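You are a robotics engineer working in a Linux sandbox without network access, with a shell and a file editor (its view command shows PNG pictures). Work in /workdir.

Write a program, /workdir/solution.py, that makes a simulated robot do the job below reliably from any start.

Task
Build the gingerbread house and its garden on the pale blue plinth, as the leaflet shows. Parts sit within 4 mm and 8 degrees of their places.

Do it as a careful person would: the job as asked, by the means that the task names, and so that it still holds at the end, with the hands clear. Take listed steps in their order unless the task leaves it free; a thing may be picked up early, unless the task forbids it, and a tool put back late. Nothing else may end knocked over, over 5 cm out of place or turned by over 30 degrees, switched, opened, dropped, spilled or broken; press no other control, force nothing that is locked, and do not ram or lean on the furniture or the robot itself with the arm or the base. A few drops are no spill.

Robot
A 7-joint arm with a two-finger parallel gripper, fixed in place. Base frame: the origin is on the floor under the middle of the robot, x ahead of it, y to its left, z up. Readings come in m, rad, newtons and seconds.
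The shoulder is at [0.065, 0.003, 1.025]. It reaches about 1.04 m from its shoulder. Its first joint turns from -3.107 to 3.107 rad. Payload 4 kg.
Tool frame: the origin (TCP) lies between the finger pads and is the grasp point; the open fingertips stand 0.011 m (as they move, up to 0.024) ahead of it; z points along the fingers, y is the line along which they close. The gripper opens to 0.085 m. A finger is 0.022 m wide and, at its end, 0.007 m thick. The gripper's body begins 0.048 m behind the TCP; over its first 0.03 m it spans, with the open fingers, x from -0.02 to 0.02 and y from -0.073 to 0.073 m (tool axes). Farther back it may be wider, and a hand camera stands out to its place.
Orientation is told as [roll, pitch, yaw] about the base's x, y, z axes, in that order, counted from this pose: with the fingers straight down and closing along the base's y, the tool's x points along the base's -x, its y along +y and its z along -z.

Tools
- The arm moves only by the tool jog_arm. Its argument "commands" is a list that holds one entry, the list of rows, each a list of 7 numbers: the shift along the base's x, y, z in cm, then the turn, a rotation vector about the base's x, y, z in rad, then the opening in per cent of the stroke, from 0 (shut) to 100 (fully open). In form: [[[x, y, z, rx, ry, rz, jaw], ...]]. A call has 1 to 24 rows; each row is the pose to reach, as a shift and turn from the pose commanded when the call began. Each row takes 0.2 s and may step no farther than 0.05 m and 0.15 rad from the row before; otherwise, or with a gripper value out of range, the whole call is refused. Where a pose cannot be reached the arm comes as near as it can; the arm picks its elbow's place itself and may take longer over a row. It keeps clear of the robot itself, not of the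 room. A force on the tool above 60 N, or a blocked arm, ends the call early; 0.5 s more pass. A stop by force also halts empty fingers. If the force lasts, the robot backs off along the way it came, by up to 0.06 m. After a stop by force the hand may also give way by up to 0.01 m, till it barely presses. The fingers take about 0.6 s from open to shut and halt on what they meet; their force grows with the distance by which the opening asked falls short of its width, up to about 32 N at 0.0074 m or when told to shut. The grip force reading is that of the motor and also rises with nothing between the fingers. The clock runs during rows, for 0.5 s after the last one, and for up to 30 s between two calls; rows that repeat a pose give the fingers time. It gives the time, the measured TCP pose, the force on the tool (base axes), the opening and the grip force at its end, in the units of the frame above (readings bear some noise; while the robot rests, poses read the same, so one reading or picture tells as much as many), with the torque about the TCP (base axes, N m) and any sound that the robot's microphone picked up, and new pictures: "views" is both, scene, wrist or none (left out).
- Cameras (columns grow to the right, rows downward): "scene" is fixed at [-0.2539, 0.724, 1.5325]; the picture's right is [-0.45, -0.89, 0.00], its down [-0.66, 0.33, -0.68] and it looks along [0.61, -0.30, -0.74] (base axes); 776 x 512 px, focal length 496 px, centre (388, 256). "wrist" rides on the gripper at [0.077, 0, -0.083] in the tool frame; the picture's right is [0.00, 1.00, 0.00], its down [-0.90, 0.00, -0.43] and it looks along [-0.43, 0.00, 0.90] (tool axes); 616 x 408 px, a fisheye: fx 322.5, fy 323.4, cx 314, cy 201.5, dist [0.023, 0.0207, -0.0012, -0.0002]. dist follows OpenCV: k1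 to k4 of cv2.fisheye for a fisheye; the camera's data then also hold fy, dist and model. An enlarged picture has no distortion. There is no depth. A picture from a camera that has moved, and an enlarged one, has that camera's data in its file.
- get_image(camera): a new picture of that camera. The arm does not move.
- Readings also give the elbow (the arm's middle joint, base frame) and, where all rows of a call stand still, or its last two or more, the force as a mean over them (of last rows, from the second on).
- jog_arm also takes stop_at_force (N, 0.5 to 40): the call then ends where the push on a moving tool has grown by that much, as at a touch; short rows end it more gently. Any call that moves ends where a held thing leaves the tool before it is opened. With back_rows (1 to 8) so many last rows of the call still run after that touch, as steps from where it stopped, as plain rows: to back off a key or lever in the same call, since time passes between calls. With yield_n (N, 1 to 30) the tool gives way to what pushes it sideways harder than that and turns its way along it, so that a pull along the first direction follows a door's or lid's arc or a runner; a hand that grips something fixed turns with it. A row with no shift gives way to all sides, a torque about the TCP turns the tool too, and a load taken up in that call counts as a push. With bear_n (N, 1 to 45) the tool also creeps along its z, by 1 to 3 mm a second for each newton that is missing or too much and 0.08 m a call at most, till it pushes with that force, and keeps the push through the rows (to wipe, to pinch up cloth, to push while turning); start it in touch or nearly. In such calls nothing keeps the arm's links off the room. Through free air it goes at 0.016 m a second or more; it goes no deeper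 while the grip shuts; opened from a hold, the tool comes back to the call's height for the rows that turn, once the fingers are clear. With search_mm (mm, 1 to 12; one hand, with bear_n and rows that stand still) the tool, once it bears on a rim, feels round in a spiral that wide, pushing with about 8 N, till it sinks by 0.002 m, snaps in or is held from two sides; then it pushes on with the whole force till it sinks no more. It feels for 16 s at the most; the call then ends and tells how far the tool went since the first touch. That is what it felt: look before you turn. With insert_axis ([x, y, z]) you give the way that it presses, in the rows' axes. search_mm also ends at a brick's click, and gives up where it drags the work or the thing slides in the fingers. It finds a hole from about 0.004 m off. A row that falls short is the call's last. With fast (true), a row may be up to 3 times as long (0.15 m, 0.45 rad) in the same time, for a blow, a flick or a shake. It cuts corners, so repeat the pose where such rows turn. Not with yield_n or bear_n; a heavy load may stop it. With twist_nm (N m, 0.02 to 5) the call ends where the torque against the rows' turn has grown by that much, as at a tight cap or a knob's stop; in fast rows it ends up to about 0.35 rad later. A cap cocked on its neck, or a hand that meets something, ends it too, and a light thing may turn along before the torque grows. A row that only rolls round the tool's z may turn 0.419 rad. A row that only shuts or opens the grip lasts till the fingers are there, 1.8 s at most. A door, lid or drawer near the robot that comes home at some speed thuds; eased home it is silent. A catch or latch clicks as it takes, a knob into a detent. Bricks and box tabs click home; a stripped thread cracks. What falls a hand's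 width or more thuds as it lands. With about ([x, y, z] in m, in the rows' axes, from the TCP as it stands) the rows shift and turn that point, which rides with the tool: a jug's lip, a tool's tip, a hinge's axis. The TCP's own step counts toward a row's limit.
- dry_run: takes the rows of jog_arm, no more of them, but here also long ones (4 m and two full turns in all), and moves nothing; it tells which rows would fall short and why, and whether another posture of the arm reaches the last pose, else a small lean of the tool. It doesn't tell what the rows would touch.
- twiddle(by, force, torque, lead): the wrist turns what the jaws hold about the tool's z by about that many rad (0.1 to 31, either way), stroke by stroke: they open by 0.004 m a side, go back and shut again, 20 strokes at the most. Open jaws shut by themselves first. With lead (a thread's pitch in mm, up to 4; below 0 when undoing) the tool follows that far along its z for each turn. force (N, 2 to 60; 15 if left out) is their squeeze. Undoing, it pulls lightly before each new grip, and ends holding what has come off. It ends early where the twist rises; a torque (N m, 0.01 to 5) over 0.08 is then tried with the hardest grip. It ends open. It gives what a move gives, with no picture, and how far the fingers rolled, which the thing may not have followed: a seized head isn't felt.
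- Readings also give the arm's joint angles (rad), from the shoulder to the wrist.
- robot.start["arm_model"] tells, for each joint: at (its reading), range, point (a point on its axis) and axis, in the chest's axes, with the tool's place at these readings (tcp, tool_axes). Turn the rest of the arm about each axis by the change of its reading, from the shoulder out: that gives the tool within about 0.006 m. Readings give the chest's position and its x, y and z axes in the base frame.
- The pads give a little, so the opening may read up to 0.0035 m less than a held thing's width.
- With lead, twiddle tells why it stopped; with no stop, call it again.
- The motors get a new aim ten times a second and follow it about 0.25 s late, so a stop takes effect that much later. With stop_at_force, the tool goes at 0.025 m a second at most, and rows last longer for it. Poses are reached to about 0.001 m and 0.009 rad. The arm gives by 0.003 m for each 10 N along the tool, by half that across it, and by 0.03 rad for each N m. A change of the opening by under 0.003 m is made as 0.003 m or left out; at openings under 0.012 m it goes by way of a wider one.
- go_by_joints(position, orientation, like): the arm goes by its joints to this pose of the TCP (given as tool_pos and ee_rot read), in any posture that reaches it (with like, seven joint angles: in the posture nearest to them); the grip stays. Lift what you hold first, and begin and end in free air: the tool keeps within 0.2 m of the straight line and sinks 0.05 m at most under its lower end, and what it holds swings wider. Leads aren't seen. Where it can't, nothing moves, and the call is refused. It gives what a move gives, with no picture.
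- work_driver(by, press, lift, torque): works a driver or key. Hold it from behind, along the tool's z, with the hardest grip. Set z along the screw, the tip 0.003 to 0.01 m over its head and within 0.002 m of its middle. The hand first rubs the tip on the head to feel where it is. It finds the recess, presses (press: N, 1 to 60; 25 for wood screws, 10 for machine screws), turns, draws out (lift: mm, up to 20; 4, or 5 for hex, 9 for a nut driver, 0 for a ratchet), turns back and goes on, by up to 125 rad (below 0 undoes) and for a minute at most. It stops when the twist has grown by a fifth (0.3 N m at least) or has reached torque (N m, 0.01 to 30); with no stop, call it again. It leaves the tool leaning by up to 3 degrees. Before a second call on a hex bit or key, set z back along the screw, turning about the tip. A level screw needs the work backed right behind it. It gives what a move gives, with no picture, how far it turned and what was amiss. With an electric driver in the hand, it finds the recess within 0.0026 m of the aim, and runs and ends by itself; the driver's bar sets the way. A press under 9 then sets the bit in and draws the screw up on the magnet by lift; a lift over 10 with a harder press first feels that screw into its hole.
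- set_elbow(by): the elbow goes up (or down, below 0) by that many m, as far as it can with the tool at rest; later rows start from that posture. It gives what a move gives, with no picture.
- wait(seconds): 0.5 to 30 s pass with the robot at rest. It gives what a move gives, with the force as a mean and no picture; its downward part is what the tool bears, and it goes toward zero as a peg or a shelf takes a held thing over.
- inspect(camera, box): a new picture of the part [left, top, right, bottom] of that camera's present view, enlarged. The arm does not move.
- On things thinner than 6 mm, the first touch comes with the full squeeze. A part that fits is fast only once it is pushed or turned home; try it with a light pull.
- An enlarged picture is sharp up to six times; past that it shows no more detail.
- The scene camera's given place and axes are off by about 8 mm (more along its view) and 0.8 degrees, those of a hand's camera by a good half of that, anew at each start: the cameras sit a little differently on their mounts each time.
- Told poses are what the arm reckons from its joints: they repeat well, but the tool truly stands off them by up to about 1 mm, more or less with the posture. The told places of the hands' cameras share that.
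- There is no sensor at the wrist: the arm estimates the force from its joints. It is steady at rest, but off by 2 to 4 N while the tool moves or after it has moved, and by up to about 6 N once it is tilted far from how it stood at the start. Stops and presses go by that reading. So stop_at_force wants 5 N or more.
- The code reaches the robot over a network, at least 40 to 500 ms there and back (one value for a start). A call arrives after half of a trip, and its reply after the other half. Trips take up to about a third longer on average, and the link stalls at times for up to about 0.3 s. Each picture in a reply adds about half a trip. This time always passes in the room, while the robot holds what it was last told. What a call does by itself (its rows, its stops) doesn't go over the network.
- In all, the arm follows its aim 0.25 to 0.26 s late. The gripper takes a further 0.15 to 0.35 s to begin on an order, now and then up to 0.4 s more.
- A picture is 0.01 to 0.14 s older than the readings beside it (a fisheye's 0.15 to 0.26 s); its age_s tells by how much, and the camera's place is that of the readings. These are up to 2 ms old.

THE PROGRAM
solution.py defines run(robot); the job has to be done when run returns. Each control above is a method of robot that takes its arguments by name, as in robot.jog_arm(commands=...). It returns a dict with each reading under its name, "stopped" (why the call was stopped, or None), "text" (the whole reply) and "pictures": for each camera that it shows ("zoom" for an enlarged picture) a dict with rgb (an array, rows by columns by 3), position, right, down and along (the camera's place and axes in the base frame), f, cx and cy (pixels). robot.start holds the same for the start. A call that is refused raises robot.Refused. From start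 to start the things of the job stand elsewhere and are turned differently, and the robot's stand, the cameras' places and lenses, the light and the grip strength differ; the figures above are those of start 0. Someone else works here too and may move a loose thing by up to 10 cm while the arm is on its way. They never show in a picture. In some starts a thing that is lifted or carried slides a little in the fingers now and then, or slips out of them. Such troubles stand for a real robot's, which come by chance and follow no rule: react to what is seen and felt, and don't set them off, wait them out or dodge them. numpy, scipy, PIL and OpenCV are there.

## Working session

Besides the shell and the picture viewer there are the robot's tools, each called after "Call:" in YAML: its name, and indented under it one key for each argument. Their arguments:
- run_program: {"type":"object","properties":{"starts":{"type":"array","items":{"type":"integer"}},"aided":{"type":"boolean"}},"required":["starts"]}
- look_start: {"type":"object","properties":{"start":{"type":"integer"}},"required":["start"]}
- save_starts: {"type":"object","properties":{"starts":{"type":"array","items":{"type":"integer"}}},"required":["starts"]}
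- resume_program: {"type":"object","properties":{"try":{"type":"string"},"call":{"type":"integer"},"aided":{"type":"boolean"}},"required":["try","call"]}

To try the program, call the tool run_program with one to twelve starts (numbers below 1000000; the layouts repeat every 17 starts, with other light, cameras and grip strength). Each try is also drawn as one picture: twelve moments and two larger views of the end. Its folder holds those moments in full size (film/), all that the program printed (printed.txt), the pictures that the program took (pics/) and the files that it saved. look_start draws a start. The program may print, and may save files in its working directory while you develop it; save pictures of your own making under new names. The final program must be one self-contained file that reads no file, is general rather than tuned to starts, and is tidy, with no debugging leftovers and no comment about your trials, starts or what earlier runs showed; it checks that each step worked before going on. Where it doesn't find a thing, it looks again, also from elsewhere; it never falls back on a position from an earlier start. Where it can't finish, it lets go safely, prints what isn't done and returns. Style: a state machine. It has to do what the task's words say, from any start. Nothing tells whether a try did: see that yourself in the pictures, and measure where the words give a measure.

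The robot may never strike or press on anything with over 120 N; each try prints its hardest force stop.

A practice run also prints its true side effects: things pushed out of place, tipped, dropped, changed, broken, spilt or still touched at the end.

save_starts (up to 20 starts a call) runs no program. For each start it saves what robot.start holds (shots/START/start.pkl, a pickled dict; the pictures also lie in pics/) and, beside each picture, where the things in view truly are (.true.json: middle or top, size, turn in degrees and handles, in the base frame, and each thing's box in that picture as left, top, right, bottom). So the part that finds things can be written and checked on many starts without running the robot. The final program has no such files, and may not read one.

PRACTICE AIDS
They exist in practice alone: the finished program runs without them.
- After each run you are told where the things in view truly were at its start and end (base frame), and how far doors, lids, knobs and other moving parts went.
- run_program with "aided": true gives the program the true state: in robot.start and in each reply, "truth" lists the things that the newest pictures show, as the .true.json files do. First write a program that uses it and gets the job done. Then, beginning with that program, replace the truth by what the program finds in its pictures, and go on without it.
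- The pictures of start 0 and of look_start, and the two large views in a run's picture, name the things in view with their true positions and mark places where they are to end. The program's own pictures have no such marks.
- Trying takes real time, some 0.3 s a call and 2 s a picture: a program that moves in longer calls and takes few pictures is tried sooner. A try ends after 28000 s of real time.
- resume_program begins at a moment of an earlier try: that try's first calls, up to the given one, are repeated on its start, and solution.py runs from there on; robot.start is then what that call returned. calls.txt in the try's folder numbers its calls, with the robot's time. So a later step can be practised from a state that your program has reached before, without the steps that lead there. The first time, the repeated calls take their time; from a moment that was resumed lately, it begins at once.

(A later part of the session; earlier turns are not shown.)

```bash
cd /workdir && cat src/i_builder.py
```

```text
# ---------------------------------------------------------------------------------------------------- the job

PLINTH_TOP = np.array(list(itertools.product(range(-95, 96, 10), range(-130, 131, 10), [0]))) * MM
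GENTLY = {"speed": 0.025, "stop_at_force": 12}
NUDGES = [(0, 0), (0, 0), (0, -0.9), (0, 0.9), (1.4, 0), (-1.4, 0)]
FOUND = 0.3
MOST_ATTEMPTS = 8


class Builder:
    """The state machine.  Each state is a method that does one step, checks it, and returns the next state."""

    def __init__(self, robot):
        self.robot = robot
        self.arm = Arm(robot)
        self.cameras = Cameras(robot, self.arm)
        self.kit = self.bench = self.planner = None
        self.part = self.plan = None
        self.holding, self.held_width = False, None
        self.drift, self.plinth_in_doubt = np.eye(4), False
        self.attempts, self.tries = collections.Counter(), collections.Counter()

    def run(self):
        state = self.find_kit
        while state is not None:
            try:
                state = state()
            except (Stopped, self.robot.Refused) as trouble:
                state = functools.partial(self.recover, trouble)

    def again(self, what, most):
        """Counts one more try at something, and tells whether that is still allowed."""
        self.tries[what] += 1
        return self.tries[what] <= most

    # ------------------------------------------------------------------------------------------------ helpers

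    def heading_of(self, point):
        x, y, _ = point - self.arm.shoulder
        return math.atan2(y, x)

    def stand_by(self, heading):
        """Brings the tool high over the table, toward a heading, with the elbow up."""
        side = -math.copysign(1, self.arm.joints[6])
        for reach, twist in itertools.product((0.44, 0.5), (1.2, 0.6, 2.0, -1.2)):
            goal = frame(self.arm.shoulder + [reach * math.cos(heading), reach * math.sin(heading), 0.03],
                         turn(UP * (heading + side * twist)) @ DOWN)
            with contextlib.suppress(self.robot.Refused):
                return self.arm.swing(goal)
        return self.arm.travel(self.arm.course(self.arm.aim, goal))

    def go(self, goal):
        """Takes the hand up, across and down to a pose, clear of everything."""
        first, *arch = self.planner.crossing(goal, self.part if self.holding else None)
        if first[2, 3] > self.arm.aim[2, 3] + 1 * MM:
            self.arm.move(first)
        self.arm.travel(arch)
        if np.linalg.norm(arch[-1][:3, 3] - goal[:3, 3]) > 0.1 * MM:
            self.arm.move(goal)

    def balance(self, camera, views):
        """Takes the plinth's blue as the reference for a camera's colours."""
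        points, bodies = placed(self.kit, PLINTH_TOP), self.bench.part_bodies() if self.bench else ()
        pixels = [view.project(points[view.sees(points, bodies)]) for view in views]
        logs = [view.sample(view.logs, seen[None])[0] for view, seen in zip(views, pixels) if len(seen)]
        self.cameras.whites[camera] = np.median(np.vstack(logs), 0)
        for view in views:
            view.white = self.cameras.whites[camera]

    def look_around(self, target, distance, count, part=None):
        """Wrist pictures of a point from several sides; enlarged ones if they are of a part."""
        views = []
        for tool in self.planner.viewpoints(target, distance, count, part):
            self.go(tool)
            self.arm.rest()
            views.append(self.cameras.whole("wrist") if part is None else self.close_up("wrist", part.body, 0.02))
        return views

    def close_up(self, camera, body, margin=0.012):
        """An enlarged picture of a body, which may lie in the hand's shadow."""
        corners = box(*zip(body.shape.low - margin, body.shape.high + margin))
        view = self.cameras.close_up(camera, placed(body.pose, corners))
        view.shade = 1.0
        return view

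    def close_ups(self, body):
        return [self.close_up(camera, body) for camera in ("wrist", "scene") if self.cameras.whites[camera] is not None]

    def track(self, part, views, pivot, usual, possible):
        return track(part.body, views, self.bench.bodies(part), pivot, spread(*usual), spread(*possible))

    # ------------------------------------------------------------------------------------------------ getting ready

    def find_kit(self):
        """Finds the plinth roughly, in the scene camera's picture or else in the wrist camera's."""
        heading = self.heading_of(self.arm.pose[:3, 3])
        for camera, change in (("scene", None), ("scene", 0.8), ("wrist", None), ("scene", -0.8), ("wrist", None)):
            if change is not None:
                self.stand_by(heading + change)
            result = find_plinth(self.cameras.whole(camera), self.arm.shoulder, range(0, 360, 5))
            if result.quality > 0.68:
                self.kit = result.pose
                return self.calibrate
        return self.finish

    def calibrate(self):
        """Looks at the plinth from five sides, to learn just where it is and how the wrist camera sits."""
        self.stand_by(self.heading_of(self.arm.pose[:3, 3]))
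        side, tools, views, plinths = -math.copysign(1, self.arm.joints[6]), [], [], []
        for heading, tilt in ((90, 0.15), (70, 0.7), (180, 0.3), (-90, 0.15), (-70, 0.7)):
            middle = self.kit[:3, 3]
            tool = self.cameras.tool_for(middle, 0.29, self.heading_of(middle) + side * heading * DEG, tilt)
            self.arm.travel(self.arm.course(self.arm.aim, tool))
            self.arm.rest()
            view = self.cameras.whole("wrist")
            result = fit(Body(PLINTH, self.kit), [view], spread(6, 6, 6, 1, 1, 1))
            if result.quality < 0.68:
                yaw = round(math.atan2(self.kit[1, 0], self.kit[0, 0]) / DEG)
                result = find_plinth(view, self.arm.shoulder, (yaw - 3, yaw, yaw + 3))
            result = fit(Body(PLINTH, result.pose), [view], spread(2, 2, 2, 0.7, 0.7, 0.7))
            if result.quality > 0.68:
                self.kit = result.pose
                tools.append(view.pose @ inverse(self.cameras.mount))
                views.append(view)
                plinths.append(result.pose)
        residual = math.inf
        if len(views) > 3:
            error, self.kit, residual = calibrate(tools, views, plinths, self.cameras.mount)
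        if residual > 1 * MM:
            return self.find_kit if self.again("calibration", 2) else self.finish
        self.cameras.errors["wrist"] = error
        for view in views:
            view.pose = view.pose @ error
        self.balance("wrist", views)
        self.bench = Bench(self.kit)
        self.planner = Planner(self.arm, self.cameras, self.bench)
        return functools.partial(self.survey, views)

    def register_scene(self):
        """Learns from the plinth how the scene camera sits, if it now has a good view of it."""
        view = self.close_up("scene", self.bench.plinth, 0.025)
        bodies, top = self.bench.part_bodies(), placed(self.kit, PLINTH_TOP)
        yaw = round(math.atan2(self.kit[1, 0], self.kit[0, 0]) / DEG)
        result = find_plinth(view, self.arm.shoulder, (yaw - 3, yaw, yaw + 3))
        result = fit(Body(PLINTH, result.pose), [view], spread(2, 2, 4, 0.7, 0.7, 0.7))
        correction = self.kit @ inverse(result.pose)
        view.pose, told = correction @ view.pose, view.pose
        if result.quality > 0.65 and view.sees(top, bodies).mean() > 0.75:
            self.cameras.errors["scene"] = self.cameras.errors["scene"] @ inverse(told) @ view.pose
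            self.balance("scene", [view])

    def survey(self, views=()):
        """Looks over the whole table for the parts that lie loose."""
        views = list(views)
        for side in (1, -1):
            views += self.look_around(self.bench.point(0, side * 330, MAT_Z), 0.38, 2)
            if self.cameras.whites["scene"] is None:
                self.register_scene()
            if self.cameras.whites["scene"] is not None:
                far_side = self.kit @ at(y=-side * 300)
                views.append(self.cameras.close_up("scene", placed(far_side, box(210, 230, 20) * MM)))
        for part in self.bench.parts:
            if part.pose is None:
                merit, pose = self.bench.locate(part, views)
                part.pose = pose if merit > FOUND else None
        return self.choose

    def follow_plinth(self, views):
        """Measures the plinth again, since it may have been pushed."""
        bench = self.bench
        for _ in range(2):
            merit, pose = track(bench.plinth, views, bench.part_bodies(), bench.plinth.pose,
                                spread(3, 3, 0.01, 0.001, 0.001, 1), spread(15, 15, 0.01, 0.001, 0.001, 5.5))
            if merit > 0.2 and farthest_shift(PLINTH, bench.plinth.pose, pose) > 1.5 * MM:
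                bench.move_plinth(pose)

    def check_plinth(self):
        """Looks from three sides whether the plinth is still where it was."""
        self.plinth_in_doubt = False
        self.follow_plinth(self.look_around(self.bench.plinth.middle, 0.3, 3))
        return self.choose

    # ------------------------------------------------------------------------------------------------ one part

    def choose(self):
        """Takes up the first part that is not in its place yet."""
        if self.plinth_in_doubt:
            return self.check_plinth
        self.part = next((part for part in self.bench.parts if not part.done), None)
        if self.part is None:
            return self.review
        self.tries.clear()
        self.attempts[self.part.name] += 1
        if self.attempts[self.part.name] > MOST_ATTEMPTS:
            return self.finish
        if self.part.pose is None:
            return self.search
        return self.reach if self.part.home is not None and self.attempts[self.part.name] == 1 else self.examine

    def search(self, around=None):
        """Looks for the part near a point, and then all over the table."""
        part, bench, finding = self.part, self.bench, NOTHING
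        part.pose = None
        if around is not None:
            around = bench.ground(around)
            views = self.look_around(around, 0.3, 3)
            finding = best_of([bench.locate(part, views, around), bench.seated(part, views)])
        if finding.merit < FOUND:
            distance = 0.3 + 0.03 * (self.attempts[part.name] % 3)
            views = [view for y in (-430, -220, 0, 220, 430)
                     for view in self.look_around(bench.point(0, y, 0), distance, 2)]
            finding = best_of([finding, bench.locate(part, views), bench.seated(part, views)])
        if finding.merit < part.seen:
            return self.choose
        part.pose = finding.pose
        return self.examine

    def examine(self):
        """Measures the part from close by, from two sides."""
        part, bench, place = self.part, self.bench, self.part.body.middle
        views = self.look_around(place, 0.2, 2, part)
        finding = self.track(part, views, frame(place), (2, 2, 2, 3.5, 3.5, 4), (4, 4, 2, 4, 4, 8))
        if finding.merit < 0.6:
            finding = best_of([finding, bench.at_rest(part, views, bench.ground(place)), bench.seated(part, views)])
        if finding.merit < part.seen or finding.merit < FOUND and not self.tries["search"] and part.home is None:
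            return functools.partial(self.search, place) if self.again("search", 3) else self.choose
        part.pose = bench.settled(part.shape, finding.pose)
        if np.linalg.norm(part.body.middle - place) > 15 * MM and self.again("examine", 3):
            return self.examine
        part.done = bench.sits_right(part)
        return self.choose if part.done else self.reach

    def sight_part(self):
        """Measures the part under the hand again, and tells the finding."""
        self.arm.rest()
        views, pivot = [self.close_up("wrist", self.part.body)], frame(self.part.body.middle)
        return self.track(self.part, views, pivot, (1.2, 1.2, 0.4, 1, 1, 2), (4, 4, 0.4, 1, 1, 5))

    def reach(self):
        """Plans the part's move, and brings the open fingers down on both sides of it."""
        part = self.part
        self.plan = None if self.bench.covered(part) else self.planner.plan(part)
        if self.plan is None:
            return self.choose
        part.pose, self.arm.opening = self.plan.pick.pose, self.plan.pick.opening
        self.go(raised(part.pose @ self.plan.grasp.pose, 45))
        merit, pose = self.sight_part()
        moved = farthest_shift(part.shape, part.pose, pose)
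        if merit > part.seen:
            part.pose = pose
        if merit < part.seen or moved > 6 * MM:
            return self.examine if self.again("reach", 3) else self.choose
        tool = part.pose @ self.plan.grasp.pose
        self.arm.move(raised(tool, 32), tool, **GENTLY)
        return self.grip

    def grip(self):
        """Closes the fingers on the part, no harder than it needs."""
        part, arm, grip = self.part, self.arm, self.plan.grasp.grip
        merit, pose = self.sight_part()
        if merit > part.seen:
            if np.linalg.norm(pose[:3, 3] - part.pose[:3, 3]) > 5 * MM:
                return self.let_go
            part.pose = pose
        for count, shortfall in enumerate(grip.shortfalls):
            if count:
                arm.grip(grip.width + 6)
            arm.grip(grip.width - shortfall)
            if arm.squeeze > grip.firm * (1 - 0.12 * count) and -1.5 < arm.width - grip.width < 2.5:
                part.held, self.holding, self.held_width = inverse(arm.pose) @ part.pose, True, arm.width
                if part.home is not None and self.attempts[part.name] == 1 and not self.tries:
                    part.home[:2, 3] = (inverse(self.kit) @ part.pose)[:2, 3]
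                return self.lift
        return self.let_go

    def lift(self):
        """Lifts the part out of its slot or off the table."""
        start = self.arm.aim
        if self.arm.feel(raised(start, 32), GENTLY["speed"], GENTLY["stop_at_force"]):
            return self.carry
        if not self.sight_held():
            return self.lost
        self.arm.feel(start, 0.02, 6)
        return self.let_go

    def carry(self):
        """Carries the part to where its way into its place begins."""
        self.go(self.plan.place.route[0] @ inverse(self.part.held))
        return self.approach

    def sight_held(self):
        """Measures the part in the hand, and the hand over the plinth; tells whether the part is still held."""
        part, arm = self.part, self.arm
        arm.rest()
        self.drift = np.eye(4)
        if self.plan.final:
            plinth = self.bench.plinth
            pose, quality = fit(plinth, [self.cameras.whole("wrist")], spread(0.7, 0.7, 0.7, 0.1, 0.1, 0.2),
                                self.bench.part_bodies())
            self.drift = plinth.pose @ inverse(pose) if quality > 0.4 else self.drift
            self.plinth_in_doubt |= quality < 0.3 or farthest_shift(PLINTH, plinth.pose, pose) > 3 * MM
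        tool = self.drift @ arm.pose
        part.pose = tool @ part.held
        views = self.close_ups(part.body)
        views[0].pose = self.drift @ views[0].pose
        for view in views:
            view.blockers[0].pose = tool
        pads = tool @ at(z=fingertip(self.plan.grasp.grip.width) - 8)
        merit, pose = self.track(part, views, pads, (1.5, 0.4, 1.5, 0.7, 2.5, 1.2), (4, 0.4, 4, 0.7, 6, 1.5))
        change = motion_of(inverse(part.pose) @ pose)
        slid = np.linalg.norm(change[:3]) > 2.5 * MM or np.linalg.norm(change[3:]) > 3 * DEG
        if merit > 0.8 * part.seen:
            part.held, part.pose = part.held @ motion(change if slid else 0.7 * change), pose
        return arm.squeeze > 0.9 or merit > part.seen and (arm.squeeze > 0.4 or not slid)

    def tool_at(self, pose):
        """The pose to tell the arm for the held part to be at a pose."""
        return inverse(self.drift) @ pose @ inverse(self.part.held)

    def approach(self):
        """Brings the part right over its place."""
        if not self.sight_held():
            return self.lost
        for pose in self.plan.place.route:
            self.arm.move(self.tool_at(pose), speed=0.06, stop_at_force=12)
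        return self.align

    def align(self):
        """Measures the part over its place until it stands true."""
        if not self.sight_held():
            return self.lost
        if self.arm.width > self.held_width + 1.2:
            raise Stopped(f"the {self.part.name} is caught and pries the fingers open")
        entry = self.tool_at(self.plan.place.route[-1])
        miss = motion_of(inverse(entry @ self.part.held) @ self.arm.pose @ self.part.held)
        if (np.linalg.norm(miss[:2]) > 1.2 * MM or np.linalg.norm(miss[3:]) > 2 * DEG) and self.again("align", 8):
            self.arm.move(entry, **GENTLY)
            return self.align
        return self.insert

    def headroom(self, pose):
        """How many mm short of a pose the held part must stay for the fingers to keep off everything."""
        fingers, bodies = hand(round(self.arm.width), False), self.bench.bodies(self.part)
        return next((rise for rise in range(6) if gaps([Body(fingers, raised(pose, rise) @ inverse(self.part.held))],
                                                       bodies, MM).min() > 0), 6)

    def insert(self):
        """Lets the part down by stages, checking at each that it has gone in and not stayed on a rim."""
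        place, (x, y) = self.plan.place, NUDGES[self.tries["insert"]]
        goal = place.goal @ at(x, y)
        self.arm.move(self.tool_at(raised(goal, place.stages[0] - 1.5)), **GENTLY)
        for height in place.stages[1:]:
            target = raised(goal, height + self.headroom(raised(goal, height)))
            tool = shifted(self.arm.aim, (self.tool_at(target) - self.arm.aim)[2, 3] * UP)
            self.arm.feel(tool, 0.012, 8)
            if not self.sight_held():
                return self.lost
            held_back = height != place.stages[-1] and (self.arm.pose - tool)[2, 3] > 3 * MM
            if held_back or (inverse(target) @ self.part.pose)[2, 3] > 3 * MM:
                return self.withdraw
        return self.release

    def withdraw(self):
        """Lifts a part that did not go in, for another try."""
        retry = self.again("insert", len(NUDGES) - 1)
        if not retry and not self.plan.final:
            return self.release
        rise = (self.tool_at(self.plan.place.route[-1]) - self.arm.aim)[2, 3]
        self.arm.move(shifted(self.arm.aim, max(0.0, rise + 1 * MM) * UP), speed=0.03)
        return self.align if retry else self.set_aside

    def release(self):
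        """Opens the fingers and draws them off the part."""
        place = self.plan.place
        self.part.pose, self.holding = place.goal, False
        self.arm.grip(place.opening)
        self.arm.move(shifted(self.arm.aim, place.retreat), speed=0.05, stop_at_force=12)
        return self.check if self.plan.final else self.choose

    def confirm(self, part, views):
        """Measures a part that should be in its place, and notes whether it is."""
        merit, pose = self.track(part, views, part.pose, (1.2, 1.2, 1.2, 2, 2, 2), (3, 3, 3, 3, 3, 3))
        part.pose = pose if merit > part.seen else part.pose
        part.done = merit > 2 * part.seen and self.bench.sits_right(part)

    def check(self):
        """Looks whether the part has stayed in its place."""
        self.arm.rest()
        self.confirm(self.part, self.close_ups(self.part.body))
        if not self.part.done:
            self.beware(self.plan.place.goal)
        return self.choose

    # ------------------------------------------------------------------------------------------------ trouble

    def beware(self, pose):
        """Bears in mind that the present grasp did not work with the part at a pose."""
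        self.part.mishaps.append(pose @ self.plan.grasp.pose)

    def back_out(self):
        """Takes a held part that is over or in its place back along its way in."""
        entry, *way_out = map(self.tool_at, self.plan.place.route[::-1])
        x, y, rise = (entry - self.arm.aim)[:3, 3]
        if math.hypot(x, y) < 8 * MM and rise > -8 * MM:
            self.arm.move(shifted(self.arm.aim, max(0.0, rise) * UP), *way_out, **GENTLY)

    def let_go(self):
        """Opens the fingers where they are, and lifts them clear."""
        self.holding = False
        self.beware(self.plan.pick.pose)
        self.arm.grip(self.plan.pick.opening)
        self.arm.move(raised(self.arm.aim, 50), speed=0.05)
        return self.choose

    def lost(self):
        """The part has left the fingers."""
        print(f"the {self.part.name} has left the fingers")
        self.holding, self.part.pose, place = False, None, self.arm.pose[:3, 3]
        self.arm.grip(self.plan.place.opening)
        self.arm.move(raised(self.arm.aim, 45), speed=0.05, stop_at_force=12)
        return functools.partial(self.search, place)

    def set_aside(self):
        """Takes a part that will not go into its place to the rack or to a free spot, for a new grasp."""
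        self.beware(self.plan.place.goal)
        self.back_out()
        place = self.planner.refuge(self.part, self.plan.grasp)
        if place is None:
            return self.finish
        self.plan = self.plan._replace(place=place, final=False)
        self.tries.clear()
        return self.carry

    def recover(self, trouble):
        """After a move that ended early: backs off, and goes on from what the hand then holds."""
        print(f"stopped: {trouble}")
        if not self.again("recovery", 6):
            return self.finish
        if self.holding and not self.sight_held():
            return self.lost
        if not self.holding and self.plan is not None:
            self.arm.opening = max(self.arm.opening, self.plan.place.opening)
        self.arm.back_off()
        if self.bench is None:
            return self.find_kit
        if self.part is None and not any(part.done for part in self.bench.parts):
            return self.survey
        if self.holding:
            self.back_out()
            return self.set_aside if self.tries["recovery"] > 2 and self.plan.final else self.carry
        if self.plan is not None and self.part is not None:
            self.beware(self.plan.pick.pose)
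        return self.choose

    # ------------------------------------------------------------------------------------------------ the end

    def review(self):
        """Looks over the house from several sides, and takes up again whatever is no longer in its place."""
        self.attempts["review"] += 1
        if self.attempts["review"] > 2:
            return self.finish
        views = [view for y in (-60, 60) for view in self.look_around(self.bench.point(0, y, 25), 0.26, 3)]
        self.follow_plinth(views)
        for part in self.bench.parts:
            if not self.bench.covered(part) or part.home is None:
                self.confirm(part, views)
        return self.finish if all(part.done for part in self.bench.parts) else self.choose

    def finish(self):
        """Leaves the hand empty and clear of the house, and tells what is not done."""
        with contextlib.suppress(Stopped, self.robot.Refused):
            if self.holding:
                bottom = placed(self.arm.pose @ self.part.held, self.part.shape.corners)[:, 2].min()
                drop = bottom - self.bench.ground(self.arm.pose[:3, 3])[2]
                self.arm.feel(shifted(self.arm.aim, -drop * UP), 0.02, 5)
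                self.holding = False
                self.arm.grip(self.plan.place.opening)
                self.arm.move(raised(self.arm.aim, 50), speed=0.05)
        with contextlib.suppress(Stopped, self.robot.Refused):
            for tool in self.planner.viewpoints(self.bench.point(-60, -250, 0), 0.36, 1) if self.planner else ():
                self.go(tool)
        missing = [part.name for part in (self.bench.parts if self.bench else parts_in_order()) if not part.done]
        print(f"not done: {', '.join(missing)}" if missing else "the house and its garden are built")


def run(robot):
    Builder(robot).run()
```

```bash
cd /workdir && cat dev/mk.py dev/ed.py dev/lo.sh dev/sm.sh dev/rl.py; ls dev; ls; cp -r src src_bak3
```

```text
"""mk.py [stop=N] [resume=RUNDIR:K] [final]"""
import sys,glob,pickle
o=dict(a.split('=') if '=' in a else (a,1) for a in sys.argv[1:])
s=''.join(open(f).read() for f in sorted(glob.glob('/workdir/src/[a-y]_*.py')))
if 'final' not in o:
    s+=open('/workdir/dev/z_dev.py').read()
    if 'stop' in o: s+=f"STOP_AFTER={o['stop']}\n"
    if 'skip' in o: s+='SKIP=True\n'
    if 'resume' in o:
        d,k=o['resume'].split(':');d=glob.glob(f'/workdir/runs/{d}*')[0];L=pickle.load(open(d+'/log.pkl','rb'))
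        S=[x for x in L['snaps'] if sum(q[1] for q in x['parts'])==int(k)][0] if not k.startswith('c') else [x for x in L['snaps'] if x['calls']==int(k[1:])][0]
        S['start']=L['start'];s+=f"RESUME={pickle.dumps(S).hex()!r}\n";print(d,'call',S['calls'])
    if 'extra' in o: s+=open('/workdir/dev/'+o['extra']).read()
open('/workdir/solution.py','w').write(s);compile(s,'s','exec')
def sub(f,a,b,n=1):
    f=f if '/' in f else '/workdir/src/'+[x for x in __import__('os').listdir('/workdir/src') if x.startswith(f+'_')][0]
    s=open(f).read(); assert a in s,(f,a); open(f,'w').write(s.replace(a,b) if n==0 else s.replace(a,b,n))
#!/bin/bash
# lo.sh RUN FROM_CALL TO_CALL : compact log
awk -v a=${2:-0} -v b=${3:-99999} '/^\[/{c=substr($1,2)+0} c>=a&&c<=b' /workdir/runs/$1*/log.txt | grep -v "sight_held PLINTH" | sed -e 's/ sd\[.*//' -e 's/  */ /g' -e 's/\[ /[/g' -e 's/ c[0-9]*\]/]/' | awk '/^ merit/{printf " m%s",$2;next}{printf "\n%s",$0}END{print ""}' | cut -c1-${4:-170}
#!/bin/bash
# sm.sh RUNPREFIX : the unusual events of each run
for d in /workdir/runs/$1*; do echo "== $(basename $d) $(tail -1 $d/calls.txt)"; awk '
/^\[/{st=$4; if($4=="reach"||$4=="examine"){p=$5" "$6" "$7; sub(/ w[0-9].*/,"",p)}}
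/^\[/&&$4~/^(search|withdraw|let_go|lost|recover|set_aside|check_plinth)$/{printf "%s %s(%s); ",$1,$4,p}
/^\[/&&$4=="grip"&&/False$/{printf "%s detour(%s); ",$1,p}
/^\[/&&$4=="examine"&&prev=="choose"&&last~/done=False/&&prev2=="check"{printf "%s recheck(%s); ",$1,p}
/SOUND|REFUSED|SHORT|Traceback/{printf "%s(%s,%s); ",$1,st,p}
/^\[/{prev2=prev;prev=$4;last=$0}
END{print ""}' $d/log.txt | cut -c1-${2:-900}; done
from ld import *
import _all
class Run:
    def __init__(s,name):
        s.dir=glob.glob(f'/workdir/runs/{name}*')[0];s.L=pickle.load(open(s.dir+'/log.pkl','rb'))
        s.files=[f for f in sorted(glob.glob(s.dir+'/pics/*.png'),key=lambda f:int(os.path.basename(f).split('_')[0])) if not os.path.basename(f).startswith('000_')]
        s.kit=s.L['snaps'][-1]['kit'] if s.L['snaps'] else None;s.fits=s.L['fits']
    def rgb(s,i):
        d=s.L['views'][i]
        for k in sorted(range(len(s.files)),key=lambda k:abs(k-(d['n']-1)))[:6]:
            im=cv2.imread(s.files[k])[:,:,::-1].copy()
            if int(im.sum())==d['sum']: return im
        raise KeyError(i)
    def view(s,i,pose=None,white=None,tool=None):
        d=s.L['views'][i];v=View.__new__(View);v.rgb=s.rgb(i);v.pose=d['pose'] if pose is None else pose
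        v.focal,v.centre,v.fisheye=d['focal'],d['centre'],d['fisheye'];v.size=np.array(v.rgb.shape[1::-1]);v.white=d['white'] if white is None else white
        v.shade=d.get("shade",0);v.camera=d['camera'];v.blockers=[Body(hand(round(d['width']),v.camera=='scene'),d['tool'] if tool is None else tool)]
        if v.camera=='scene':
            a=Arm.__new__(Arm);a.shoulder=d['shoulder'];a.elbow=d['elbow'];a.pose=d['tool'];v.blockers+=a.links()
        return v
    def fit(s,k):
        f=s.fits[k];sh=lambda n:eval(n,vars(_all))
        return Body(sh(f['shape']),f['pose']),[s.view(*v) for v in f['views']],f['prior'],[Body(sh(n),p) for n,p in f['others']],f['pivot'],Fit(*f['result'][:2])
def show(d): return f"{(d[:3]/MM).round(1)}{(d[3:]/DEG).round(1)}"
def label(im,t): cv2.putText(im,t,(4,16),0,.5,(0,0,0),3);cv2.putText(im,t,(4,16),0,.5,(255,255,255),1);return im
def rect(v,plane,x0,x1,y0,y1,s=6,grid=10,outl=()):
    xs=np.arange(x0*s,x1*s)/s*MM;ys=np.arange(y1*s,y0*s,-1)/s*MM
    im=v.flattened(v.rgb,plane,xs,ys)[0].copy()
    for x in range(-200,200,grid):
        for y in range(-200,200,grid): cv2.drawMarker(im,(int((x-x0)*s),int((y1-y)*s)),(255,255,255) if x and y else (0,255,255),cv2.MARKER_CROSS,5)
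    for o in outl: cv2.polylines(im,[((np.array(o)-[x0,y1])*[s,-s]*16).astype(np.int32)],True,(0,255,255),1,cv2.LINE_AA,4)
    return im
if __name__=='__main__':
    R=Run(sys.argv[1]);ims=[];o=dict(a.split('=') for a in sys.argv[2:] if '=' in a)
    for k in [int(a) for a in sys.argv[2:] if '=' not in a]:
        b,V,prior,O,pv,r=R.fit(k)
        for v in V:
            im=v.rgb.copy()
            if o.get('p'): im=draw(v,[b],im,(255,0,255),O)
            if not o.get('raw'): im=draw(v,[Body(b.shape,r.pose)],im,(0,255,255),O)
            if o.get('h'): im=draw(v,v.blockers[:1],im,(255,255,0)) 
            sc=int(o.get('s',440))/max(im.shape[:2]);ims.append(label(cv2.resize(im,None,fx=sc,fy=sc,interpolation=cv2.INTER_AREA),f'{k} {R.fits[k]["who"]} q{r.quality:.2f}'))
    save('m.png',ims,int(o.get('c',4 if len(ims)>6 else 3 if len(ims)!=4 else 2)))
_all.py
cols.pkl
ed.py
kits.pkl
lay.py
ld.py
lg.py
lib0.py
lo.sh
loose0.pkl
mk.py
mont.py
rl.py
sm.sh
t1.py
t10.py
t11.py
t12.py
t13.py
t14.py
t15.py
t16.py
t17.py
t18.py
t19.py
t2.py
t20.py
t21.py
t22.py
t23.py
t24.py
t25.py
t26.py
t27.py
t28.py
t29.py
t3.py
t30.py
t31.py
t32.py
t33.py
t34.py
t35.py
t36.py
t37.py
t38.py
t39.py
t4.py
t40.py
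t5.py
t6.py
t7.py
t8.py
t9.py
vis0.py
x_grip.py
x_look.py
x_roll.py
x_survey.py
z_dev.py
dev
pics
runs
shots
solution.py
src
src_bak1
src_bak2
start0
```

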